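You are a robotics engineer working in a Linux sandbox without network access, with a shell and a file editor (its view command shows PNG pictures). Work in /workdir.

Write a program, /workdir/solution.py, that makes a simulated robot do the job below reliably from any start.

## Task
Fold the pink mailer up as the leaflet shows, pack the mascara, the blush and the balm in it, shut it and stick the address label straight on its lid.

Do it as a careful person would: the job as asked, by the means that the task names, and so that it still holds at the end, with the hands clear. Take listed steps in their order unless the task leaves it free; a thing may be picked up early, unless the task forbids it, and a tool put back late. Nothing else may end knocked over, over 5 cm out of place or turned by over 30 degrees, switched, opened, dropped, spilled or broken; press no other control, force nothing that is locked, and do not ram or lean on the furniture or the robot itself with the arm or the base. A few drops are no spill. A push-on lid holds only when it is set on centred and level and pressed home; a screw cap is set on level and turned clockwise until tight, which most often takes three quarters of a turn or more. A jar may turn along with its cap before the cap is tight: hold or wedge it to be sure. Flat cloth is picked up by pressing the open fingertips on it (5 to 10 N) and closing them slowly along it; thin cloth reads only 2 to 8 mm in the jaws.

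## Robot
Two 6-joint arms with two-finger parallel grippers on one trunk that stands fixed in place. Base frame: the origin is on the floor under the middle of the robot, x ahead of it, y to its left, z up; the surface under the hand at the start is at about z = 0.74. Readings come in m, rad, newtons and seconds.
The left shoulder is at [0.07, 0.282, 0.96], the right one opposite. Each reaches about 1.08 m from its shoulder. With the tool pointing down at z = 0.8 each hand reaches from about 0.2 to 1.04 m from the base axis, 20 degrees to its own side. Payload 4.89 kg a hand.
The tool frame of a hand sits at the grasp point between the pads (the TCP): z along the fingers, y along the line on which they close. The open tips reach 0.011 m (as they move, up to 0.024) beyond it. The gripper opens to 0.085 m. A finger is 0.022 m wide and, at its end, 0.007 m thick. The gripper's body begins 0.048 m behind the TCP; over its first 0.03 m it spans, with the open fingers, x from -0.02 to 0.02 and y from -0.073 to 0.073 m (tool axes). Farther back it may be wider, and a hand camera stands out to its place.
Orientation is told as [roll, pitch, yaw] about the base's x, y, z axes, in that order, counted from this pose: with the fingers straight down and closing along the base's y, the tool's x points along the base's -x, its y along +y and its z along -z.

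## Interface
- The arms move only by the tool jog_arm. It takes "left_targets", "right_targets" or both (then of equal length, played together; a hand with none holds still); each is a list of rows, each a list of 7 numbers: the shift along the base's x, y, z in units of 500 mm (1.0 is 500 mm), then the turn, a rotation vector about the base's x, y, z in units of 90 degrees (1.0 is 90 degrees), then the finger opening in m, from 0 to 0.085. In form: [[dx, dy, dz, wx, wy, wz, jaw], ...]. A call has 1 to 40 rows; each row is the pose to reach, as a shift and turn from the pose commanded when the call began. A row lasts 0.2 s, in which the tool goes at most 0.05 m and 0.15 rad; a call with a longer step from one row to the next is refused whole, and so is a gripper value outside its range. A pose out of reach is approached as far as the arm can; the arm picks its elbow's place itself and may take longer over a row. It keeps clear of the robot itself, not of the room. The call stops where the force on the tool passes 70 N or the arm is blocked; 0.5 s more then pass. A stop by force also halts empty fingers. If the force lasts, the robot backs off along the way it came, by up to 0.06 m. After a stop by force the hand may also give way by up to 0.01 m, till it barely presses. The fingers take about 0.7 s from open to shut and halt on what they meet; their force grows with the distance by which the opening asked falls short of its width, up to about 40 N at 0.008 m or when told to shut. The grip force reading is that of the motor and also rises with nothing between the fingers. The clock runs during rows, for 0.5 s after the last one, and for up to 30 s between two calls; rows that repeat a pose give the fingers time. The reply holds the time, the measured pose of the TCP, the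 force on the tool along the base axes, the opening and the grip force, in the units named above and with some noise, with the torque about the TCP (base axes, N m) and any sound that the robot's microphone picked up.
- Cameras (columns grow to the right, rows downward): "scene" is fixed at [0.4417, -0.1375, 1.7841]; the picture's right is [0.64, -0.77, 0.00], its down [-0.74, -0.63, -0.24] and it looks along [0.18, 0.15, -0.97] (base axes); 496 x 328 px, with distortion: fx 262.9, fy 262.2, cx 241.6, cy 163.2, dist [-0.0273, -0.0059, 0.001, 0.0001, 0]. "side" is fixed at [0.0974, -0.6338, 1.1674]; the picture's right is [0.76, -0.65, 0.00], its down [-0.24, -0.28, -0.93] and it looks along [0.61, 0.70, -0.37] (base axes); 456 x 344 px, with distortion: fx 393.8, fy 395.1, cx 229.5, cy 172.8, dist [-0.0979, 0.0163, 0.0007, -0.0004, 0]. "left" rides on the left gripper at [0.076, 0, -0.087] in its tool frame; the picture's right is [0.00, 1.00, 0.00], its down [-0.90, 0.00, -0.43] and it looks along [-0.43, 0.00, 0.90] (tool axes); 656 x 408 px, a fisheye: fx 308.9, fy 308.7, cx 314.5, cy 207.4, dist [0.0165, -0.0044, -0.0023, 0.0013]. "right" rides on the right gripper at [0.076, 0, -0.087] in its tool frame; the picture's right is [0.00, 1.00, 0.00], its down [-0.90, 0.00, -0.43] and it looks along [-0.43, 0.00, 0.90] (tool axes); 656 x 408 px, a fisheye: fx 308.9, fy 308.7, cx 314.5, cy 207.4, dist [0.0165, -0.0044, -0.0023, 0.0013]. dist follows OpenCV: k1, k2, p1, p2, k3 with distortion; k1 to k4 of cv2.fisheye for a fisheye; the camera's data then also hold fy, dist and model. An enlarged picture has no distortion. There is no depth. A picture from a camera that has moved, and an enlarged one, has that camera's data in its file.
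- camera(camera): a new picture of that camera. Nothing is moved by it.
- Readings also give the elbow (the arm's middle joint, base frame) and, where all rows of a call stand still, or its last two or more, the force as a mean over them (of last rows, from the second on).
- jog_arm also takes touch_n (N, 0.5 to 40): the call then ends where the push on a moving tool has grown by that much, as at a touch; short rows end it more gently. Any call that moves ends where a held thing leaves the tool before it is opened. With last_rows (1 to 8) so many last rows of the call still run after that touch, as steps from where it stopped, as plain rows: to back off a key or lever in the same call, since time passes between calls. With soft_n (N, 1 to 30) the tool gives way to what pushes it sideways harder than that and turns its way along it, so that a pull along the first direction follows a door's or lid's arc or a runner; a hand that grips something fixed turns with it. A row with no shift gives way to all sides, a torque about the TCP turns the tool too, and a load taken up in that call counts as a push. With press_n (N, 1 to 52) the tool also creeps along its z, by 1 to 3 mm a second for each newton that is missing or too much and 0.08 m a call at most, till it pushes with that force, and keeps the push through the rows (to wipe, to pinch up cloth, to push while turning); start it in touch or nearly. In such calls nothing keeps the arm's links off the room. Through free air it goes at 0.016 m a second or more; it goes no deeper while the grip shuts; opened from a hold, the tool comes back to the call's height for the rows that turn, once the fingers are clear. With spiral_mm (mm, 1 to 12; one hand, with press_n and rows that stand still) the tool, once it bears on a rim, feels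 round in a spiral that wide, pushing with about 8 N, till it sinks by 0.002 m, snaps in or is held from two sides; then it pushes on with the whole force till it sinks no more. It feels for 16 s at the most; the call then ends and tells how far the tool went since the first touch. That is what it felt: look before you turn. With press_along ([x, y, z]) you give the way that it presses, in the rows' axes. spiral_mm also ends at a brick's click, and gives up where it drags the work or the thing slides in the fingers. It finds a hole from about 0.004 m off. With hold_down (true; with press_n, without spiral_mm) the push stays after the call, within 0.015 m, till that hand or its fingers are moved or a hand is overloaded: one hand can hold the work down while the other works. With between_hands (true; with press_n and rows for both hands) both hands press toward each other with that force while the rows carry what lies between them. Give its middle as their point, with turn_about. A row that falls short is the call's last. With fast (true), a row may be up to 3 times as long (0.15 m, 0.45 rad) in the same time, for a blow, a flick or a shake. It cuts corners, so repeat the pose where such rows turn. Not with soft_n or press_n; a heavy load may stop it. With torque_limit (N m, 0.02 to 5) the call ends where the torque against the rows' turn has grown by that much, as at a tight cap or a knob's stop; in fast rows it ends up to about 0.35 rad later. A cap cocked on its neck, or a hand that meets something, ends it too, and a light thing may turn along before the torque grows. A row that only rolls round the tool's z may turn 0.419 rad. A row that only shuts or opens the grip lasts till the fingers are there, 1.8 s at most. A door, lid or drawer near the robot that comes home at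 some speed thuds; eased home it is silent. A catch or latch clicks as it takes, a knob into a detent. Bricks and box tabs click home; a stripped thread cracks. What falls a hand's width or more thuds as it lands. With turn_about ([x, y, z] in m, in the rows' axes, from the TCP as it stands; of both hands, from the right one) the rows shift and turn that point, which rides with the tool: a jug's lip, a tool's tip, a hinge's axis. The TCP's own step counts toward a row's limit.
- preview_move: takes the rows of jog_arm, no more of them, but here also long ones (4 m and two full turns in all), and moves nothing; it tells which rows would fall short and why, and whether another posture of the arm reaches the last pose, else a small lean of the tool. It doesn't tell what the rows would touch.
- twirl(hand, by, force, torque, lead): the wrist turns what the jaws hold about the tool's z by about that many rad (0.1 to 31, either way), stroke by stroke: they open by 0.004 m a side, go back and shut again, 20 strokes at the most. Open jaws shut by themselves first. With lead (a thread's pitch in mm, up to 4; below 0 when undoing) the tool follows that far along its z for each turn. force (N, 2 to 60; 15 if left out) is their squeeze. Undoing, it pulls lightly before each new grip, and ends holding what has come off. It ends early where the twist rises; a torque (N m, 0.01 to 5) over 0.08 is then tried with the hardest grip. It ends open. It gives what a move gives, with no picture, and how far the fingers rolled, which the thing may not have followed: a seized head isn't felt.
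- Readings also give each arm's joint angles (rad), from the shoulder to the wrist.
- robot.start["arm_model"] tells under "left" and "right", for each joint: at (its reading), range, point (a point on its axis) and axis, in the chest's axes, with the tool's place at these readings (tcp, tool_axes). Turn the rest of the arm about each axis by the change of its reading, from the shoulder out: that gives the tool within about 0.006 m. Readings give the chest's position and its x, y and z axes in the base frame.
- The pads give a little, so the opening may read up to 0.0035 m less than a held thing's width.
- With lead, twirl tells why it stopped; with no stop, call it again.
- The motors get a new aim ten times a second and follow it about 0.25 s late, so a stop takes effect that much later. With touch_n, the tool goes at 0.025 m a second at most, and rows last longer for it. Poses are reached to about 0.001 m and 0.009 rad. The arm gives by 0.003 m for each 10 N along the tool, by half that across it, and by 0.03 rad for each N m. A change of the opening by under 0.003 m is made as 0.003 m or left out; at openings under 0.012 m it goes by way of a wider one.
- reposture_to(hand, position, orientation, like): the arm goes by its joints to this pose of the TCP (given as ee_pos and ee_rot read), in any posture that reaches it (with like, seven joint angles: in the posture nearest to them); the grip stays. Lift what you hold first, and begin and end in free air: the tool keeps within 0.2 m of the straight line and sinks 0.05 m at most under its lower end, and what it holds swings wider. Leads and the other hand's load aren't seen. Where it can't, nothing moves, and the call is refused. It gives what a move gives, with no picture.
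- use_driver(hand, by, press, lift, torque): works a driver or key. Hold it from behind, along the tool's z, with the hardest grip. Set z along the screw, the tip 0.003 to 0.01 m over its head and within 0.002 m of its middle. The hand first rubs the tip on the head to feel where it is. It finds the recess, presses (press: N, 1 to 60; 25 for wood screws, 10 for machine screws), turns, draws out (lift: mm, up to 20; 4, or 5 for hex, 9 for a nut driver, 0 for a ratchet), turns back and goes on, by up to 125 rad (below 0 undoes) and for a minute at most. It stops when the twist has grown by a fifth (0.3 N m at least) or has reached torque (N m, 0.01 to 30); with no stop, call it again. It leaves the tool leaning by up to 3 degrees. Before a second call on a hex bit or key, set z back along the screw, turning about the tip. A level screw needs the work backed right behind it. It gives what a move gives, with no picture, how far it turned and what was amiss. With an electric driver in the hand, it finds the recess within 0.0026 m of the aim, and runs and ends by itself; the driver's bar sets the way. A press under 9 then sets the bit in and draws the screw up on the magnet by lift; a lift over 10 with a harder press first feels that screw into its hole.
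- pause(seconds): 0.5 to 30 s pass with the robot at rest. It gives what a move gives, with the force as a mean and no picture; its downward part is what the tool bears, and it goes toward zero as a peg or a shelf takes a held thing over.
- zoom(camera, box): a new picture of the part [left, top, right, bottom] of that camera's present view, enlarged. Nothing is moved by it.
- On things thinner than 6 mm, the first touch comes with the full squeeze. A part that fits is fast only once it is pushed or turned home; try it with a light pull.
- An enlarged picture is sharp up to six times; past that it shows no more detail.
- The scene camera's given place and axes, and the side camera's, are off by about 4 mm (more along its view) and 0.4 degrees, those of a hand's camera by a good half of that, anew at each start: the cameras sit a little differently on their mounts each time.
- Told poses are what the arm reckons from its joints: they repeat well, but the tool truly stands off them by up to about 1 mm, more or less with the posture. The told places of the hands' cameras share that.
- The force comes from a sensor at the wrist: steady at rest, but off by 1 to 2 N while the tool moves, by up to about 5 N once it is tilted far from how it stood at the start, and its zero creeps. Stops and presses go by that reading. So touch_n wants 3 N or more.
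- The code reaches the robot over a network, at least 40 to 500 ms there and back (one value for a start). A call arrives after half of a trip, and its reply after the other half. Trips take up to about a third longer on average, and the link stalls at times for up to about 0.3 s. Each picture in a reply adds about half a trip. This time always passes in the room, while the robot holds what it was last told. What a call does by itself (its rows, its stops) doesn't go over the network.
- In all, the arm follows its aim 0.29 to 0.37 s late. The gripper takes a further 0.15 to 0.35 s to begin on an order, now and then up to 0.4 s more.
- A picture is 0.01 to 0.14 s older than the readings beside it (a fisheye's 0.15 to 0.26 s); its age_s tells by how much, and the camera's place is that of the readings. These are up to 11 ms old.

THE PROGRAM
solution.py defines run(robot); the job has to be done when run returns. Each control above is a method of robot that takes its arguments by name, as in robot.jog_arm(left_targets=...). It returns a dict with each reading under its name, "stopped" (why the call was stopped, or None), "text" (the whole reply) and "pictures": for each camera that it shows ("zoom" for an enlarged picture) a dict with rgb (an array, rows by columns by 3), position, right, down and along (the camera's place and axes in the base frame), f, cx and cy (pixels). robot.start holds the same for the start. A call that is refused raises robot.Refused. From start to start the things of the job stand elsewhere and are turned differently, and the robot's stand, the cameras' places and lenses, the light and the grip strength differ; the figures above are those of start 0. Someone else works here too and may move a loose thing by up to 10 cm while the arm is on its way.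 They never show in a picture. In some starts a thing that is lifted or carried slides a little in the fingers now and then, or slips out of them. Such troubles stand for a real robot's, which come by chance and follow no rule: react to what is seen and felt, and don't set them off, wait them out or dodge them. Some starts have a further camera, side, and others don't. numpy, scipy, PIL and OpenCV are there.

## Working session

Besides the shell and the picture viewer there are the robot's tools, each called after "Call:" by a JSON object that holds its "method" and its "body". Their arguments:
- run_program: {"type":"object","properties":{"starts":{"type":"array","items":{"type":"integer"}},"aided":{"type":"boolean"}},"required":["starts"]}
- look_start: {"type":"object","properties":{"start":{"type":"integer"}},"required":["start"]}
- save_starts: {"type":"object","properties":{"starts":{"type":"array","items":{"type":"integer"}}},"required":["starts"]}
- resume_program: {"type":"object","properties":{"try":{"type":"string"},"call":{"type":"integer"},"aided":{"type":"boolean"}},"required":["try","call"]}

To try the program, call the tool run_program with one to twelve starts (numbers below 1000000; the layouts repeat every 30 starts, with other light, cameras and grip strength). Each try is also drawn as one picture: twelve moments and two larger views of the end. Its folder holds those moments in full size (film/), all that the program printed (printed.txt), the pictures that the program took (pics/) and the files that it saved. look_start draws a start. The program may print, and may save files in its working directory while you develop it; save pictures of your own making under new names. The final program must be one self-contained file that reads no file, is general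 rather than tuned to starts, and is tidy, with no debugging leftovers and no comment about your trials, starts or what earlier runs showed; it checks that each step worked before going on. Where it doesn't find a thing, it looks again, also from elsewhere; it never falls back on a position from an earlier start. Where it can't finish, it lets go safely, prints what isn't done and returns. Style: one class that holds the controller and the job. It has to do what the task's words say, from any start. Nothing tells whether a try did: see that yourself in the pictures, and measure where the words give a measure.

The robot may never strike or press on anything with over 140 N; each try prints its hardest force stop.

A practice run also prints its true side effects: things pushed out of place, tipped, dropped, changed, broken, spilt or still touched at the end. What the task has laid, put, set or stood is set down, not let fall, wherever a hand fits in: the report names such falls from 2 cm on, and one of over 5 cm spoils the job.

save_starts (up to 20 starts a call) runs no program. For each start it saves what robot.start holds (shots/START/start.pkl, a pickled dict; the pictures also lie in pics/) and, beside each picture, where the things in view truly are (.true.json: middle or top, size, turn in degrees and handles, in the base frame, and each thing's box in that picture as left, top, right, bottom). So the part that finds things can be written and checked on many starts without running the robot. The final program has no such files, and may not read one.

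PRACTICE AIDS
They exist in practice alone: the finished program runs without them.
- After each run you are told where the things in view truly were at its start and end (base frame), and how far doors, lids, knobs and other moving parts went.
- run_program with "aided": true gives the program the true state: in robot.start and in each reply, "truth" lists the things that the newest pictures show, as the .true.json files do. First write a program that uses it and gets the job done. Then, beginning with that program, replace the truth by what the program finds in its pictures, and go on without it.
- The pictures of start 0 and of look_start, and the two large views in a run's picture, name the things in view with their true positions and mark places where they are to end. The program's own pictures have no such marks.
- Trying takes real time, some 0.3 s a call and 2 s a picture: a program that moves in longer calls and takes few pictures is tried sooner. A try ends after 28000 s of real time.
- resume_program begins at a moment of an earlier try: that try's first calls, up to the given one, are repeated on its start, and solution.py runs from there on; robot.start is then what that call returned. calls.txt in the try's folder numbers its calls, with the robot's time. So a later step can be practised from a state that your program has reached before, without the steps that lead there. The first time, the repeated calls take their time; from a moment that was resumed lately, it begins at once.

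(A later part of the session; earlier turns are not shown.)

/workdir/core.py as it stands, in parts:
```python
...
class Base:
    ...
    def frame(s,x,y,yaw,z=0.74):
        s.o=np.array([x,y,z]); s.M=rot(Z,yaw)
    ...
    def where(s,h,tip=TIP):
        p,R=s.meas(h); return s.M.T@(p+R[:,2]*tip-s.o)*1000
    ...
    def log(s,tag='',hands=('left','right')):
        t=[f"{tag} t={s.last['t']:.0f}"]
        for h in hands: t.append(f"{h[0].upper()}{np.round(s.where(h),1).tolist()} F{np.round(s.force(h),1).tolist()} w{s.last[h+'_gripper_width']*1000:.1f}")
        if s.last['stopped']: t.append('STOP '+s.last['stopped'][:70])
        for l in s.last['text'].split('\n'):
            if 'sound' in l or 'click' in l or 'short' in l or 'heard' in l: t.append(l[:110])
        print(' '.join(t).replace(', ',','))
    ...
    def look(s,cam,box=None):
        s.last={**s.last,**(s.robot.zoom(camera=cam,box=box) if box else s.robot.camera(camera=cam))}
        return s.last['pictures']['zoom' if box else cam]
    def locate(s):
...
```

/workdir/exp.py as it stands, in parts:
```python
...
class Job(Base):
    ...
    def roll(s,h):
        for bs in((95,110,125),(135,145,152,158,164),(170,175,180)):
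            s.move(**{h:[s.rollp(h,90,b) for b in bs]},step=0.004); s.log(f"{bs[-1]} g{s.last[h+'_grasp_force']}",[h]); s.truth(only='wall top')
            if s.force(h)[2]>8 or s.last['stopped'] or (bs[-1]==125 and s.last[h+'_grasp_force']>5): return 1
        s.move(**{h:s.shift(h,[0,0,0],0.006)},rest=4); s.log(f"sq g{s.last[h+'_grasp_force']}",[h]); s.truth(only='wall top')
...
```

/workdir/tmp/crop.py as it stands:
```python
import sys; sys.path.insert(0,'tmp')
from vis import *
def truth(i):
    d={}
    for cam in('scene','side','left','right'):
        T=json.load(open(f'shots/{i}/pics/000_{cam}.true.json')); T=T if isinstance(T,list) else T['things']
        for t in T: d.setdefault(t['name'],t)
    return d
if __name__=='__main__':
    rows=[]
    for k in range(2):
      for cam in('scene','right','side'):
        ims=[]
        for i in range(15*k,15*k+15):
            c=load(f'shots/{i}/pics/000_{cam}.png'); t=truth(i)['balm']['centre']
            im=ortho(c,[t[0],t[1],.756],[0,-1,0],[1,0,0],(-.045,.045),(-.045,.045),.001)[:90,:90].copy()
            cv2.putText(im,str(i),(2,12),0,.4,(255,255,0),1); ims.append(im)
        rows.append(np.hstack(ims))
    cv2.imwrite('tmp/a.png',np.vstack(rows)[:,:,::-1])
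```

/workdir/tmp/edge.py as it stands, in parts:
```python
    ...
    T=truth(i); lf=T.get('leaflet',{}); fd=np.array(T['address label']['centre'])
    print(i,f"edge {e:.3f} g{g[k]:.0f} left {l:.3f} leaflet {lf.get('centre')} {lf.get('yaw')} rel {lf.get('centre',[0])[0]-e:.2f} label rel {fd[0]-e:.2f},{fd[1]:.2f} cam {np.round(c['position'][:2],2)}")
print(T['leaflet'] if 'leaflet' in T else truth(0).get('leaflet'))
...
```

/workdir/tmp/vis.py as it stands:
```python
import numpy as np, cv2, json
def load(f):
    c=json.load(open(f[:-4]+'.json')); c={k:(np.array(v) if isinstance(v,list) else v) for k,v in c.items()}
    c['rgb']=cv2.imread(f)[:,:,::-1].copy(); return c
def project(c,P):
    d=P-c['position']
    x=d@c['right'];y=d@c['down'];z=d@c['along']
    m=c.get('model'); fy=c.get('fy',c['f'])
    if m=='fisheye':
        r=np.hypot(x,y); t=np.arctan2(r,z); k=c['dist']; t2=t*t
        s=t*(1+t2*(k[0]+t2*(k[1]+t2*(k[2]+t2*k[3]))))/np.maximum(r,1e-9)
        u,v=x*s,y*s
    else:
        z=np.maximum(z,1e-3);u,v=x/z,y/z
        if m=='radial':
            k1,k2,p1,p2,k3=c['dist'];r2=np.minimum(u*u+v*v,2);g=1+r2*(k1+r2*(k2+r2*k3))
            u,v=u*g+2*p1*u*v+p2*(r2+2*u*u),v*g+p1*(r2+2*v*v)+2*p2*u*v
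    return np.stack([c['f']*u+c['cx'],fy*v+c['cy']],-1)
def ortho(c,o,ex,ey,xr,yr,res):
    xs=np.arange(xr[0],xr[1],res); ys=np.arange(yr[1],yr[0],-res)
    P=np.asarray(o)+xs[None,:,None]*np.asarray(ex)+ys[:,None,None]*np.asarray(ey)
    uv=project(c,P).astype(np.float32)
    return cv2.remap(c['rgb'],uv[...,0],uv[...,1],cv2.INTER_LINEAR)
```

```bash
mkdir -p /workdir/src && cd /workdir && cat > src/a_head.py <<'EOF'
"""Fold a mailer box, pack three cosmetics in it, shut it and stick the address label on its lid.

Lengths are in mm and angles in degrees. A place is (x, y, bearing) on the table, in the base frame.
Points of a thing are given in its own frame, with z counted from the table top. The mailer's frame
sits in the middle of its base, with X to its right and Y toward its lid.
"""
import re

import cv2
import numpy as np
from scipy.optimize import least_squares
from scipy.spatial import cKDTree
from scipy.spatial.transform import Rotation

X, Y, Z = np.eye(3)
DOWN = np.diag([-1.0, 1.0, -1.0])
SIDE = {"left": -1, "right": 1}
OTHER = {"left": "right", "right": "left"}
OUTWARD = {"left": 180, "right": 0}

TABLE_TOP = 740
FACING = -90  # bearing of a thing whose front faces the robot
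HIGH = 290  # fingertips at this height clear the upright lid
WORK_Y = 40  # the mailer is worked on here, between the wall and the label feeder
PACK_X = 625  # far enough out for the hands to lean toward the robot
PIVOT = np.array([0, 50, 0])  # middle of the flat mailer
LID_HINGE = np.array([0, 61.5, 64.7])
LID_LENGTH = 119
LID_TOP = 66

# Length, width, height, and the spot (X, Y) in the mailer; packed in this order.
ITEMS = {"blush": (66, 44, 17, (-2, 17)), "mascara": (95, 32, 18, (-56, 4)), "balm": (44, 44, 16, (52, -24))}
LABEL_SIZE = (91, 96)
FEEDER_SIZE = (120, 118)
FEEDER_TOP = 75
FEEDER_BEHIND_LABEL = 34.5


def sin(degrees):
    return np.sin(np.radians(degrees))


def cos(degrees):
    return np.cos(np.radians(degrees))


def wrap(degrees, period=360):
    return (degrees + period / 2) % period - period / 2


def turn(axis, degrees):
    return Rotation.from_rotvec(np.radians(degrees) * np.asarray(axis, float)).as_matrix()


def heading(degrees):
    return np.array([cos(degrees), sin(degrees), 0])


def forward(degrees):
    """Direction tipped from straight up toward the mailer's front."""
    return np.array([0, -sin(degrees), cos(degrees)])


def to_base(place, points):
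    return np.asarray(points, float) @ turn(Z, place[2]).T + [place[0], place[1], TABLE_TOP]


def to_local(place, points):
    return (np.asarray(points, float) - [place[0], place[1], TABLE_TOP]) @ turn(Z, place[2])


def outline(corners, z=0.0):
    """Points every few mm round a level polygon."""
    corners = np.array([(x, y, z) for x, y in corners])
    sides = zip(corners, np.roll(corners, -1, axis=0))
    return np.vstack([np.linspace(a, b, int(np.linalg.norm(b - a) / 4) + 1, endpoint=False) for a, b in sides])


def rectangle(size, z=0.0, y=0.0):
    return outline(np.array([(-1, -1), (1, -1), (1, 1), (-1, 1)]) * size / 2 + (0, y), z)


def mailer_panels():
    """Name -> (parent, point on the hinge, direction away from the hinge, outline) of the flat mailer."""
    def across(half):
        return half + [(-x, y) for x, y in half[::-1]]

    def along(half):
        return half + [(x, -y) for x, y in half[::-1]]

    ear = [(99.5, 64.5), (157, 64.5), (157, 106), (133, 120), (99.5, 122)]
    wing = [(93 + w, 127 + w * w / 55) for w in np.linspace(0, 53, 8)] + [(146, 219), (93, 237)]
    tuck_corner = [(67.5 + 20 * cos(a), 281.5 + 20 * sin(a)) for a in range(0, 91, 15)]
    front = [(2, -113), (8, -116), (11, -124), (100, -124), (100, -61.5)]
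    inner = [(173, 58), (234, 56), (234, 43), (237, 41), (237, 23), (234, 21)]
    panels = {
        "base": (None, 0, Y, across([(103, -61.5), (103, 61.5)])),
        "front wall": ("base", 61.5, -Y, across(front)),
        "back wall": ("base", 61.5, Y, across([(100, 61.5), (100, 125)])),
        "lid": ("back wall", 125, Y, across([(93, 125), (93, 244)])),
        "tuck flap": ("lid", 244, Y, across([(87.5, 244)] + tuck_corner)),
    }
    for side, sign in SIDE.items():
        for name, parent, hinge, corners in (
                ("front ear", "front wall", 99.5, [(x, -y) for x, y in ear]),
                ("back ear", "back wall", 99.5, ear),
                ("lid wing", "lid", 93, wing),
                ("outer wall", "base", 103, along([(103, 63), (166.5, 63)])),
                ("wall top", f"{side} outer wall", 166.5, along([(166.5, 61), (173, 59)])),
                ("inner wall", f"{side} wall top", 173, along(inner))):
            panels[f"{side} {name}"] = (parent, hinge, sign * X, [(sign * x, y) for x, y in corners])
    return {name: (parent, hinge * away + 1.2 * Z, away, outline(corners, 1.2))
            for name, (parent, hinge, away, corners) in panels.items()}


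PANELS = mailer_panels()


class MailerJob:
    """Controller and job. A step that goes wrong raises RuntimeError; the caller looks and tries again."""

    def __init__(self, robot):
        self.robot = robot
        self.reply = robot.start
        self.aim = {hand: self.measured(hand) for hand in SIDE}
        self.jaw = {hand: min(85, self.width(hand)) for hand in SIDE}
        self.clicks = 0
        self.mounts = {camera: np.zeros(6) for camera in ("scene", "left", "right")}
        self.places = {}
        self.folds = dict.fromkeys(PANELS, 0.0)
        self.table_edge = None

EOF
cat > src/b_motion.py <<'EOF'
    # ------------------------------------------------------------------ moving

    def measured(self, hand):
        axes = Rotation.from_euler("xyz", self.reply[f"{hand}_ee_rot"]).as_matrix() @ DOWN
        return np.array(self.reply[f"{hand}_ee_pos"]) * 1000, axes

    def width(self, hand):
        return self.reply[f"{hand}_gripper_width"] * 1000

    def load(self, hand):
        """Force with which the hand presses down."""
        return self.reply[f"{hand}_wrist_force"][2]

    @staticmethod
    def overhang(jaw):
        """How far the fingertips reach beyond the grasp point at this opening."""
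        return np.interp(jaw or 0, [0, 15, 30, 50, 70, 85], [24, 24.3, 23.3, 21, 16.2, 11])

    def fingertip(self, hand):
        position, axes = self.measured(hand)
        return to_local(self.places["mailer"], position + axes[:, 2] * self.overhang(self.width(hand)))

    def oriented(self, tip, wrist, camera, jaw=None, place=None):
        """Pose with the fingertips at tip, and the wrist and the camera in the given directions."""
        place = self.places["mailer"] if place is None else place
        camera = camera - wrist * (camera @ wrist)
        camera = camera / np.linalg.norm(camera)
        axes = turn(Z, place[2]) @ np.column_stack([camera, np.cross(camera, wrist), -wrist])
        return to_base(place, tip) - axes[:, 2] * self.overhang(jaw), axes, jaw

    def pose(self, tip, cam=-90, lean=(0, 0), jaw=None, place=None):
        """Pose of an upright hand with its camera at bearing cam, then leant (toward bearing, by degrees)."""
        tilt = turn(heading(lean[0] + 90), lean[1])
        return self.oriented(tip, tilt @ Z, tilt @ heading(cam), jaw, place)

    def raised(self, hand, by, jaw=None):
        position, axes = self.aim[hand]
        return position + by * Z, axes, jaw

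    def aside(self, hand, cam=-90):
        return self.pose((SIDE[hand] * 240, -30, HIGH), cam, jaw=0)

    def rows(self, paths, step, swing):
        """Cut the hands' lists of poses into rows that keep in step with each other."""
        rows = {hand: [(*self.aim[hand], self.jaw[hand])] for hand in paths}
        for index in range(max(map(len, paths.values()))):
            legs = {}
            for hand, path in paths.items():
                position, axes, jaw = path[min(index, len(path) - 1)]
                start, start_axes, start_jaw = rows[hand][-1]
                spin = Rotation.from_matrix(axes @ start_axes.T).as_rotvec()
                legs[hand] = position - start, spin, start_jaw if jaw is None else jaw
            count = int(np.ceil(max(max(np.linalg.norm(shift) / step, np.linalg.norm(spin) / swing, 1)
                                    for shift, spin, _ in legs.values())))
            for hand, (shift, spin, jaw) in legs.items():
                start, start_axes, _ = rows[hand][-1]
                rows[hand] += [(start + shift * t, Rotation.from_rotvec(spin * t).as_matrix() @ start_axes, jaw)
                               for t in np.arange(1, count + 1) / count]
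        return {hand: poses[1:] for hand, poses in rows.items()}

    def targets(self, hand, rows):
        start, start_axes = self.aim[hand]
        return [[*((position - start) / 500).tolist(),
                 *(Rotation.from_matrix(axes @ start_axes.T).as_rotvec() / (np.pi / 2)).tolist(),
                 float(jaw) / 1000] for position, axes, jaw in rows]

    def move(self, paths, step=40, swing=0.13, rest=0, carrying=False, **options):
        """Take each hand through a pose or a list of poses. Tells whether a touch ended the move."""
        paths = {hand: path if isinstance(path, list) else [path] for hand, path in paths.items()}
        rows = {hand: poses + poses[-1:] * rest for hand, poses in self.rows(paths, step, swing).items()}
        done, total = 0, max(map(len, rows.values()))
        while done < total:
            part = {hand: poses[done:done + 40] for hand, poses in rows.items()}
            targets = {f"{hand}_targets": self.targets(hand, poses) for hand, poses in part.items()}
            self.reply = self.robot.jog_arm(**targets, **options)
            self.clicks += "".join(re.findall(r"heard:.*", self.reply["text"])).count("click")
            stopped = self.reply["stopped"]
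            misses = [self.settle(hand, poses[-1], stopped or "press_n" in options)
                      for hand, poses in part.items()]
            if not stopped:
                if max(misses) > 22:
                    raise RuntimeError("a pose was out of reach")
                done += 40
            elif "left the tool" in stopped and not carrying:
                # Fingers that only push a flap are taken for holding it.
                done += max(1, int(re.search(r"row (\d+)", stopped).group(1)) - 1)
            elif "touch_n" in options and "changed" in stopped:
                return True
            else:
                raise RuntimeError(stopped)
        return False

    def settle(self, hand, pose, interrupted):
        """Note where the hand is aimed after a call, and tell by how much it missed the pose."""
        position, axes, self.jaw[hand] = pose
        miss = np.linalg.norm(self.measured(hand)[0] - position)
        free = np.linalg.norm(self.reply[f"{hand}_wrist_force"]) < 2.5
        adrift = interrupted or miss > 22 or (free and miss > 1.6)
        self.aim[hand] = self.measured(hand) if adrift else (position, axes)
        return miss

    def grip(self, hands, jaw, rest=2):
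        self.move({hand: self.raised(hand, 0, jaw) for hand in hands}, rest=rest)

    def hold_down(self, hand, x, y, lean, cam=-90):
        """Pin the card to the table with shut fingertips; the push stays on until let_go."""
        spots = [self.pose((x, y, z), cam, lean, jaw=0) for z in (HIGH, 8 + 5.4 * sin(lean[1]))]
        self.move({hand: spots}, rest=1)
        self.move({hand: self.raised(hand, 0)}, rest=6, press_n=25, press_along=[0, 0, -1], hold_down=True)
        if self.load(hand) < 12 or not -3 < self.fingertip(hand)[2] < 11:
            raise RuntimeError("the card is not pinned to the table")

    def let_go(self, hand):
        self.move({hand: self.raised(hand, 45)}, rest=1)
        self.aim[hand] = self.measured(hand)

    def rise(self, hands=tuple(SIDE)):
        """Lift the hands straight up, clear of everything on the table."""
        gaps = {hand: TABLE_TOP + HIGH - self.aim[hand][0][2] for hand in hands}
        paths = {hand: self.raised(hand, gap) for hand, gap in gaps.items() if gap > 30}
        if paths:
            self.move(paths)

    def back_off(self):
        """Draw both hands out along their fingers after a mishap, the one that holds the work last."""
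        for hand in sorted(SIDE, key=self.load):
            position, axes = self.aim[hand]
            if position[2] < TABLE_TOP + HIGH - 30:
                if self.width(hand) > 1.5:
                    self.grip([hand], min(85, self.width(hand) + 14))
                self.move({hand: (position - 70 * axes[:, 2], axes, None)}, step=15, rest=1)
                self.aim[hand] = self.measured(hand)
        self.rise()

EOF
cat > src/c_vision.py <<'EOF'
    # ------------------------------------------------------------------ seeing

    def picture(self, camera):
        return self.developed(camera, self.robot.camera(camera=camera)["pictures"][camera])

    @staticmethod
    def developed(camera, shot):
        """Add a map for each colour that is looked for, scaled so that 1 is the threshold."""
        image = cv2.GaussianBlur(np.asarray(shot["rgb"], np.float32), (0, 0), 0.8) + 2
        pixels = image[::4, ::4].reshape(-1, 3)
        pixels = pixels[pixels.max(axis=1) < 250]
        chroma, cast = np.log(pixels[:, ::2] / pixels[:, 1:2]), np.zeros(2)
        for width in (0.2, 0.12, 0.06, 0.06):
            weight = pixels[:, 1] ** 2 * np.exp(-((chroma - cast) ** 2).sum(axis=1) / (2 * width ** 2))
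            cast = weight @ chroma / weight.sum()
        red, green, blue = np.moveaxis(image / np.exp([cast[0], 0, cast[1]]).astype(np.float32), -1, 0)
        total = red + green + blue + 30
        light = green / np.float32(np.percentile(green, 80))
        pink = (red - green - 1.5 * np.maximum(green - blue, 0)) / total / 0.042
        maps = {"light": light, "mailer": pink, "label": light / 0.55, "stuck label": 2 - pink,
                "mascara": np.minimum(red - green, green - blue) / total / 0.033,
                "blush": (green - np.maximum(red, blue)) / total / 0.03,
                "balm": (blue - np.maximum(red, green)) / total / 0.04}
        return {**shot, "camera": camera, "maps": maps, "eye": np.array(shot["position"]) * 1000,
                "axes": np.column_stack([shot["right"], shot["down"], shot["along"]])}

    def project(self, picture, points):
        mount = self.mounts[picture["camera"]]
        rays = (points - picture["eye"]) @ picture["axes"] - mount[:3]
        x, y, z = np.moveaxis(rays + np.cross(rays, np.radians(mount[3:])), -1, 0)
        if picture.get("model") == "fisheye":
            radius = np.maximum(np.hypot(x, y), 1e-6)
            angle = np.minimum(np.arctan2(radius, z), 1.6)
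            scale = angle * np.polyval([*picture["dist"][::-1], 1], angle ** 2) / radius
            u, v = x * scale, y * scale
        else:
            k1, k2, p1, p2, k3 = picture.get("dist", np.zeros(5))
            x, y = x / np.maximum(z, 1), y / np.maximum(z, 1)
            square = np.minimum(x * x + y * y, 2)
            scale = np.polyval([k3, k2, k1, 1], square)
            u = x * scale + 2 * p1 * x * y + p2 * (square + 2 * x * x)
            v = y * scale + 2 * p2 * x * y + p1 * (square + 2 * y * y)
        return np.stack([picture["f"] * u + picture["cx"], picture.get("fy", picture["f"]) * v + picture["cy"]], -1)

    @staticmethod
    def sample(image, pixels, beyond=np.nan):
        pixels = pixels.astype(np.float32)
        return cv2.remap(image, pixels[..., 0], pixels[..., 1], cv2.INTER_LINEAR, borderValue=beyond)

    @staticmethod
    def filled(shape, polygons):
        mask = np.zeros(shape, np.uint8)
        for polygon in polygons:
            cv2.fillPoly(mask, [np.round(polygon * 16).astype(np.int32)], 1, shift=4)
        return mask

    def faces(self, name, place, eye, folds=None):
        """Outlines, in the base frame, that together cover a thing as it is seen from eye."""
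        if name == "mailer":
            return self.mailer_faces(place, eye, folds or self.folds)
        if name not in ITEMS:
            return [to_base(place, rectangle(LABEL_SIZE, FEEDER_TOP if name == "label" else LID_TOP - 1))]
        length, width, height, _ = ITEMS[name]
        if length == width:
            rim = np.array([heading(a) * width / 2 for a in range(0, 360, 10)])
        else:
            rim = rectangle((width, length))
        return [to_base(place, rim + z * Z) for z in np.linspace(0, height, 4)]

    @staticmethod
    def mailer_faces(place, eye, folds):
        frames, faces = {None: (turn(Z, place[2]), to_base(place, np.zeros(3)))}, []
        for name, (parent, hinge, away, rim) in PANELS.items():
            axes, origin = frames[parent]
            folded = axes @ turn(np.cross(away, Z), folds[name])
            origin = origin + (axes - folded) @ hinge
            frames[name] = folded, origin
            face, normal = rim @ folded.T + origin, folded[:, 2]
            faces.append(face + 1.3 * normal * np.sign((eye - face[0]) @ normal))
        return faces

    def spot(self, name, pictures, bearings):
        """Search the whole table for a thing's shape and colour. Gives its rough place and how well it fits."""
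        cell = 4
        height = FEEDER_TOP if name == "label" else ITEMS[name][2] if name in ITEMS else 2
        rows, columns = np.mgrid[-560:600:cell, 280:1080:cell]
        grid = np.stack([columns, rows, np.full(rows.shape, TABLE_TOP + height)], -1)
        half = 75 if name == "mailer" else 30
        best = (0, None)
        for picture in pictures:
            found = np.clip(self.sample(picture["maps"][name], self.project(picture, grid), 0) - 0.5, 0, 1)
            if name == "label":
                found[np.isnan(self.sample(picture["maps"][name], self.project(picture, grid)))] = 0.5
            eye = picture["eye"]
            near = self.places.get(name, eye)[:2] if name == "mailer" else eye[:2]
            for bearing in bearings:
                place = (*near, bearing)
                shadows = [eye + (face - eye) * (TABLE_TOP + height - eye[2]) / (face[:, 2:] - eye[2])
                           for face in self.faces(name, place, eye)]
                inside = self.filled((2 * half + 1,) * 2, [(face[:, :2] - near) / cell + half for face in shadows])
                if name == "label":
                    top = rectangle(FEEDER_SIZE, y=FEEDER_BEHIND_LABEL) @ turn(Z, bearing).T
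                    around = self.filled(inside.shape, [top[:, :2] / cell + half]) > inside
                else:
                    around = cv2.dilate(inside, np.ones((9, 9), np.uint8)) > inside
                kernel = (inside / inside.sum() - around / around.sum()).astype(np.float32)
                score = cv2.filter2D(found, -1, kernel, borderType=cv2.BORDER_REPLICATE)
                index = np.unravel_index(score.argmax(), score.shape)
                if score[index] > best[0]:
                    best = score[index], np.array([*grid[index][:2], bearing], float)
        return best[1], best[0]

    def edges(self, name, picture, faces, reach):
        """Match the outline of the faces with the nearest edges of the thing's colour in the picture.

        Gives the indices of the matched points, the edge and its normal at each, and how many were in view.
        """
        polygons = [self.project(picture, face) for face in faces]
        mask = self.filled(picture["maps"][name].shape, polygons).astype(np.float32)
        pixels = np.vstack(polygons)
        normals = np.vstack([np.roll(p, -1, axis=0) - np.roll(p, 1, axis=0) for p in polygons])[:, ::-1] * (1, -1)
        normals /= np.linalg.norm(normals, axis=1, keepdims=True) + 1e-9
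        ahead, behind = self.sample(mask, pixels[:, None] + normals[:, None] * [[2], [-2]]).T
        index = np.flatnonzero(np.abs(ahead - behind) > 0.9)
        if not len(index):
            return index, pixels[index], normals[index], 0
        pixels, normals = pixels[index], normals[index] * np.sign(behind - ahead)[index, None]
        offsets = np.arange(-reach - 4, reach + 5)
        rays = pixels[:, None] + normals[:, None] * offsets[:, None]
        colour = self.sample(picture["maps"][name], rays) - 1
        lit = self.sample(picture["maps"]["light"], rays) > (0.22 if name != "label" else 0)
        before, after = colour[:, 3:-4], colour[:, 4:-3]
        falls = ((before > 0) & (after <= 0) & (colour[:, 1:-6] > 0) & (colour[:, 6:-1] < 0) & (colour[:, 7:] < 0)
                 & lit[:, 7:])
        crossing = np.where(falls, offsets[3:-4] + before / np.where(falls, before - after, 1), np.inf)
        nearest = crossing[np.arange(len(index)), np.abs(crossing).argmin(axis=1)]
        hit = np.isfinite(nearest)
        in_view = (lit[:, reach + 8] & (lit[:, reach] | (colour[:, reach] > 0))) | hit
        return index[hit], pixels[hit] + normals[hit] * nearest[hit, None], normals[hit], in_view.sum()

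    def fit(self, name, faces, guess, spread, pictures, reaches=(24, 12, 6, 3)):
        """Adjust the values that faces(values, eye) takes until its outline lies on the edges in the pictures.

        Gives the values and the share of the outline in view that lies on an edge.
        """
        guess, spread = np.array(guess, float), np.array(spread, float)
        values = guess

        def misses(values, matches):
            return np.concatenate([
                ((self.project(picture, np.vstack(faces(values, picture["eye"]))[index]) - edge) * normal).sum(1)
                for picture, (index, edge, normal, _) in zip(pictures, matches)])

        def errors(values, matches, scale):
            miss = misses(values, matches) / scale
            return np.r_[np.sign(miss) * np.sqrt(np.log1p(miss ** 2)), 2 * (values - guess) / spread]

        for reach in reaches:
            matches = [self.edges(name, picture, faces(values, picture["eye"]), reach) for picture in pictures]
            values = least_squares(errors, values, x_scale=spread, max_nfev=8, args=(matches, reach / 3)).x
        in_view = sum(match[3] for match in matches)
        return values, (np.abs(misses(values, matches)) < 2).sum() / max(in_view, 30)

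    def read_fold(self, panel, pictures):
        """Take for a crease the angle at which the mailer covers the pink in the pictures best."""
        def agreement(angle):
            total = -3 * abs(angle - self.folds[panel])
            for picture in pictures:
                maps = picture["maps"]
                faces = self.faces("mailer", self.places["mailer"], picture["eye"], {**self.folds, panel: angle})
                mask = self.filled(maps["light"].shape, [self.project(picture, face) for face in faces]) > 0
                pink = maps["mailer"][mask] > 1
                total += pink.sum() - (~pink & (maps["light"][mask] > 0.22)).sum()
            return total

        self.folds[panel] = max([self.folds[panel], *range(-40 if panel == "lid" else 0, 101, 10)], key=agreement)

    def fit_mailer(self, pictures, panels):
        def faces(values, eye):
            return self.faces("mailer", values[:3], eye, {**self.folds, **dict(zip(panels, values[3:]))})

        guess = [*self.places["mailer"], *(self.folds[panel] for panel in panels)]
        values, share = self.fit("mailer", faces, guess, [30, 30, 15] + [6] * len(panels), pictures)
        self.places["mailer"] = values[:3]
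        self.folds.update(zip(panels, values[3:]))
        return share

    def view_mailer(self, cam=None):
        """Pictures from both hands, from high above the mailer's left and right."""
        place = (*to_base(self.places["mailer"], PIVOT)[:2], FACING)
        self.rise()
        self.move({hand: self.pose((sign * (115 if cam is None else 150), 0, HIGH), cam or OUTWARD[hand], jaw=85,
                                   place=place) for hand, sign in SIDE.items()}, rest=2)
        return [self.picture(hand) for hand in SIDE]

    def inspect(self, *changed):
        """Measure where the mailer is and how its creases stand; those named may be far from the expected."""
        expected = dict(self.folds)
        for _ in range(3):
            pictures = self.view_mailer()
            for panel in changed:
                self.read_fold(panel, pictures)
            loose = [panel for panel in PANELS if panel in changed or 5 < abs(self.folds[panel]) != 90]
            if self.fit_mailer(pictures, loose) > 0.6:
                return pictures
            self.folds.update(expected)
            self.search("mailer")
        raise RuntimeError("the mailer does not look as expected")

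    def overview(self, x=500):
        """Pictures of the whole table, with the hands out to the sides."""
        self.rise()
        self.move({hand: self.pose((sign * 340, 0, 330), jaw=85, place=(x, 0, FACING))
                   for hand, sign in SIDE.items()}, rest=2)
        return [self.picture(camera) for camera in self.mounts]

    def search(self, *names):
        """Find things roughly, wherever they are on the table."""
        bearings = {"mailer": range(-180, 180, 5), "label": range(-150, -29, 5), "balm": [FACING]}
        for x in (500, 650, 800):
            pictures = self.overview(x)
            for name in names:
                place, score = self.spot(name, pictures[:1] if name == "mailer" else pictures,
                                         bearings.get(name, range(-180, 0, 10)))
                if score > 0.45:
                    self.places[name] = place
                    names = [other for other in names if other != name]
            if not names:
                return
        raise RuntimeError("not found: " + ", ".join(names))

    def calibrate(self, pictures):
        """Learn from several views of the flat mailer how the hand cameras sit on their mounts."""
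        def faces(values, eye):
            self.mounts.update(left=values[3:9], right=values[9:])
            return self.faces("mailer", values[:3], eye)

        guess = [*self.places["mailer"], *np.zeros(12)]
        values, share = self.fit("mailer", faces, guess, [30, 30, 15] + [2, 2, 2, 0.2, 0.2, 0.2] * 2, pictures)
        good = share > 0.7
        self.mounts.update(left=values[3:9] * good, right=values[9:] * good)
        self.places["mailer"] = values[:3]
        return good

    def find_table_edge(self, pictures):
        """The table's front edge runs along y; the floor in front of it is darker."""
        xs, ys = np.arange(300, 620), np.arange(-400, 450, 5)
        grid = np.stack([*np.meshgrid(xs, ys), np.full((len(ys), len(xs)), TABLE_TOP)], -1)
        steps = []
        for picture in pictures:
            pixels = self.project(picture, grid)
            light = np.log(self.sample(picture["maps"]["light"], pixels))
            light[(light < np.log(0.15)) | (self.sample(picture["maps"]["mailer"], pixels) > 0.5)] = np.nan
            steps.append(light[:, 4:] - light[:, :-4])
        steps = np.vstack(steps)
        seen = np.isfinite(steps).sum(axis=0) > 40
        profile = np.zeros(len(seen))
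        profile[seen] = np.nanmedian(steps[:, seen], axis=0)
        if profile.max() < 0.08:
            raise RuntimeError("the table's edge is not in view")
        peak = np.flatnonzero(profile > 0.6 * profile.max())
        peak = peak[peak > peak[-1] - 8]
        self.table_edge = np.average(xs[2:-2][peak], weights=profile[peak])

EOF
cat > tmp/t1.py <<'EOF'
import sys,pickle,time; sys.path.insert(0,'tmp')
exec(open('src/a_head.py').read()+open('src/b_motion.py').read()+open('src/c_vision.py').read())
from crop import truth
class R: pass
for i in eval(sys.argv[1]):
    r=R(); r.start=pickle.load(open(f'shots/{i}/start.pkl','rb')); j=MailerJob(r); T=truth(i); t0=time.time()
    P=[j.developed(c,r.start['pictures'][c]) for c in('scene','left','right')]
    o=[]
    for n,tn,b,per,off in(('mailer','pink mailer',range(-180,180,5),360,0),('label','address label',range(-150,-29,5),360,0),('balm','balm',[0],1,0),('mascara','mascara',range(-180,0,10),180,90),('blush','blush',range(-180,0,10),180,90)):
        p,s=j.spot(n,P[:1] if n=='mailer' else P,b); t=T[tn]; j.places[n]=p
        o.append(f"{n[:4]} {s:.2f} ({p[0]-t['centre'][0]*1000:.0f},{p[1]-t['centre'][1]*1000:.0f},{wrap(p[2]-t['yaw']-off,per):.0f})")
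    t=T['pink mailer']; sh=j.fit_mailer(P[1:],[]); p=j.places['mailer']
    try: j.find_table_edge(P[1:])
    except RuntimeError: j.table_edge=0
    print(i,' '.join(o),f"fit {sh:.2f} ({p[0]-t['centre'][0]*1000:.1f},{p[1]-t['centre'][1]*1000:.1f},{wrap(p[2]-t['yaw']):.1f}) e{j.table_edge:.0f} {time.time()-t0:.1f}s")
EOF
python3 tmp/t1.py 'range(30)'
```

```text
0 mail 0.91 (-3,-5,1) labe 0.73 (125,465,-67) balm 0.77 (-3,4,0) masc 0.86 (-10,-13,4) blus 0.85 (-4,-7,5) fit 0.81 (-1.6,-0.4,-0.4) e447 1.3s
1 mail 0.87 (4,-5,2) labe 0.75 (79,253,33) balm 0.90 (-2,5,0) masc 0.85 (-4,-1,4) blus 0.93 (-2,-2,4) fit 0.62 (-0.7,0.8,-0.0) e447 1.4s
2 mail 0.90 (-12,-2,1) labe 0.75 (68,323,22) balm 0.89 (0,1,0) masc 0.82 (-5,3,4) blus 0.87 (-9,-7,-3) fit 0.49 (-4.9,-3.5,0.4) e400 1.3s
3 mail 0.94 (2,-5,-1) labe 0.72 (189,-87,-42) balm 0.87 (0,-1,0) masc 0.88 (-1,-1,-1) blus 0.88 (0,-4,-2) fit 0.74 (-1.9,-1.5,-0.5) e0 1.4s
4 mail 0.93 (7,0,-1) labe 0.75 (-43,-16,18) balm 0.74 (-5,4,0) masc 0.85 (-10,-4,0) blus 0.89 (5,-1,-4) fit 0.88 (-4.3,-0.5,-0.0) e395 1.3s
5 mail 0.94 (4,7,0) labe 0.71 (175,340,-54) balm 0.77 (2,3,0) masc 0.90 (2,4,3) blus 0.88 (3,8,-3) fit 0.98 (0.5,0.3,-0.3) e0 1.3s
6 mail 0.93 (-1,-7,-2) labe 0.76 (-312,-110,1) balm 0.92 (-4,-3,0) masc 0.84 (-2,-10,5) blus 0.90 (-2,1,-4) fit 0.83 (-1.9,-0.3,-0.5) e496 1.4s
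7 mail 0.94 (7,-6,1) labe 0.73 (351,-31,-74) balm 0.93 (-11,-3,0) masc 0.85 (-3,-1,3) blus 0.89 (1,-5,3) fit 0.79 (-5.4,0.4,-0.0) e393 1.4s
8 mail 0.93 (7,5,1) labe 0.76 (141,256,16) balm 0.91 (-4,2,0) masc 0.87 (11,0,-4) blus 0.90 (-4,-1,4) fit 0.99 (-3.4,0.8,-0.2) e496 1.3s
9 mail 0.91 (6,-10,-2) labe 0.72 (-170,-137,-11) balm 0.89 (-5,1,0) masc 0.87 (1,-10,-1) blus 0.90 (-3,-2,-2) fit 0.81 (-2.6,1.7,-0.5) e395 1.3s
10 mail 0.96 (2,-2,1) labe 0.75 (174,325,36) balm 0.93 (2,-3,0) masc 0.91 (-6,1,0) blus 0.90 (-4,1,-3) fit 0.94 (-1.4,-0.9,0.5) e397 1.2s
11 mail 0.90 (5,-5,2) labe 0.75 (-59,276,19) balm 0.91 (2,-3,0) masc 0.84 (-8,0,-4) blus 0.93 (-10,-1,5) fit 1.00 (-3.4,0.7,-0.1) e496 1.2s
12 mail 0.93 (0,2,-2) labe 0.73 (298,384,59) balm 0.91 (-3,3,0) masc 0.86 (-1,-3,5) blus 0.88 (-5,0,-2) fit 0.80 (-0.8,-0.1,0.2) e448 1.2s
13 mail 0.90 (6,7,-2) labe 0.76 (336,326,10) balm 0.66 (5,6,0) masc 0.87 (0,3,-4) blus 0.89 (1,3,-1) fit 0.83 (-2.8,-3.8,0.0) e396 1.3s
14 mail 0.92 (-2,1,-1) labe 0.75 (28,-235,47) balm 0.91 (-2,2,0) masc 0.89 (-4,-2,0) blus 0.88 (2,-6,-1) fit 0.66 (-0.3,-1.0,-0.1) e495 1.3s
15 mail 0.95 (2,-4,0) labe 0.75 (83,352,-80) balm 0.92 (-9,8,0) masc 0.60 (-15,-27,4) blus 0.91 (-1,-6,-4) fit 0.92 (-4.1,-0.6,-0.3) e395 1.3s
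16 mail 0.93 (7,-1,-1) labe 0.76 (91,158,8) balm 0.82 (0,1,0) masc 0.87 (-3,1,4) blus 0.87 (-1,-8,-2) fit 0.92 (-1.3,0.5,-0.1) e449 1.2s
17 mail 0.93 (2,3,-1) labe 0.74 (205,452,-49) balm 0.90 (0,1,0) masc 0.81 (-2,-5,3) blus 0.86 (-1,-1,0) fit 0.78 (-1.7,-1.4,0.2) e401 1.3s
18 mail 0.90 (4,-5,2) labe 0.76 (245,172,-15) balm 0.94 (1,1,0) masc 0.89 (-4,-8,-5) blus 0.91 (-4,-6,1) fit 0.96 (-1.1,-1.3,0.1) e501 1.3s
19 mail 0.71 (-12,-4,0) labe 0.76 (298,103,40) balm 0.88 (-14,0,0) masc 0.86 (-4,-12,-3) blus 0.89 (-16,-9,1) fit 0.95 (0.2,0.4,-0.6) e449 1.2s
20 mail 0.90 (-4,-6,3) labe 0.75 (157,-60,32) balm 0.91 (-4,-6,0) masc 0.90 (-7,-12,3) blus 0.93 (-3,-2,0) fit 0.96 (-3.4,-2.2,0.2) e494 1.3s
21 mail 0.91 (2,3,-1) labe 0.73 (179,149,-1) balm 0.92 (-7,1,0) masc 0.91 (-1,-3,3) blus 0.89 (-2,1,-5) fit 0.96 (-3.8,-1.9,-0.0) e395 1.3s
22 mail 0.94 (10,7,-1) labe 0.75 (121,469,-31) balm 0.92 (-6,-2,0) masc 0.90 (1,7,1) blus 0.93 (-8,-3,-3) fit 0.96 (-3.6,-1.2,-0.5) e496 1.3s
23 mail 0.95 (-4,-2,-1) labe 0.72 (1,4,9) balm 0.90 (-5,-4,0) masc 0.88 (-5,-4,2) blus 0.90 (-5,-4,0) fit 0.92 (-3.9,-3.4,-0.2) e0 1.4s
24 mail 0.82 (-11,-6,1) labe 0.75 (-15,254,17) balm 0.91 (1,5,0) masc 0.91 (-4,-3,4) blus 0.91 (-11,-10,4) fit 0.81 (-3.0,-0.5,0.0) e497 1.4s
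25 mail 0.93 (-1,0,1) labe 0.80 (-3,2,4) balm 0.91 (-1,5,0) masc 0.85 (-3,3,4) blus 0.78 (3,3,0) fit 0.86 (0.1,2.6,-0.3) e0 1.4s
26 mail 0.90 (6,1,-2) labe 0.77 (118,197,-14) balm 0.79 (-3,-1,0) masc 0.84 (-4,-6,-4) blus 0.87 (2,-1,2) fit 0.90 (-1.0,-5.2,0.4) e450 1.3s
27 mail 0.89 (-2,4,-2) labe 0.75 (158,171,-6) balm 0.91 (-2,0,0) masc 0.84 (-5,-3,-2) blus 0.90 (2,-3,4) fit 0.61 (-0.9,-0.1,-0.2) e501 1.3s
28 mail 0.90 (4,3,-2) labe 0.74 (369,221,47) balm 0.89 (-2,-2,0) masc 0.86 (-10,-3,-1) blus 0.87 (2,-3,-6) fit 0.97 (-4.5,-3.6,0.2) e397 1.3s
29 mail 0.87 (-3,-3,2) labe 0.74 (-11,-152,42) balm 0.93 (-4,5,0) masc 0.89 (-5,-8,1) blus 0.91 (-10,-2,1) fit 0.99 (-3.3,-0.2,0.5) e448 1.3s
```

```bash
cd /workdir; ls; wc -l src/* core.py exp.py exp2.py
```

```text
core.py
exp.py
exp2.py
pics
runs
shots
solution.py
src
start0
tmp
  132 src/a_head.py
  134 src/b_motion.py
  264 src/c_vision.py
   93 core.py
  145 exp.py
   85 exp2.py
  853 total
```

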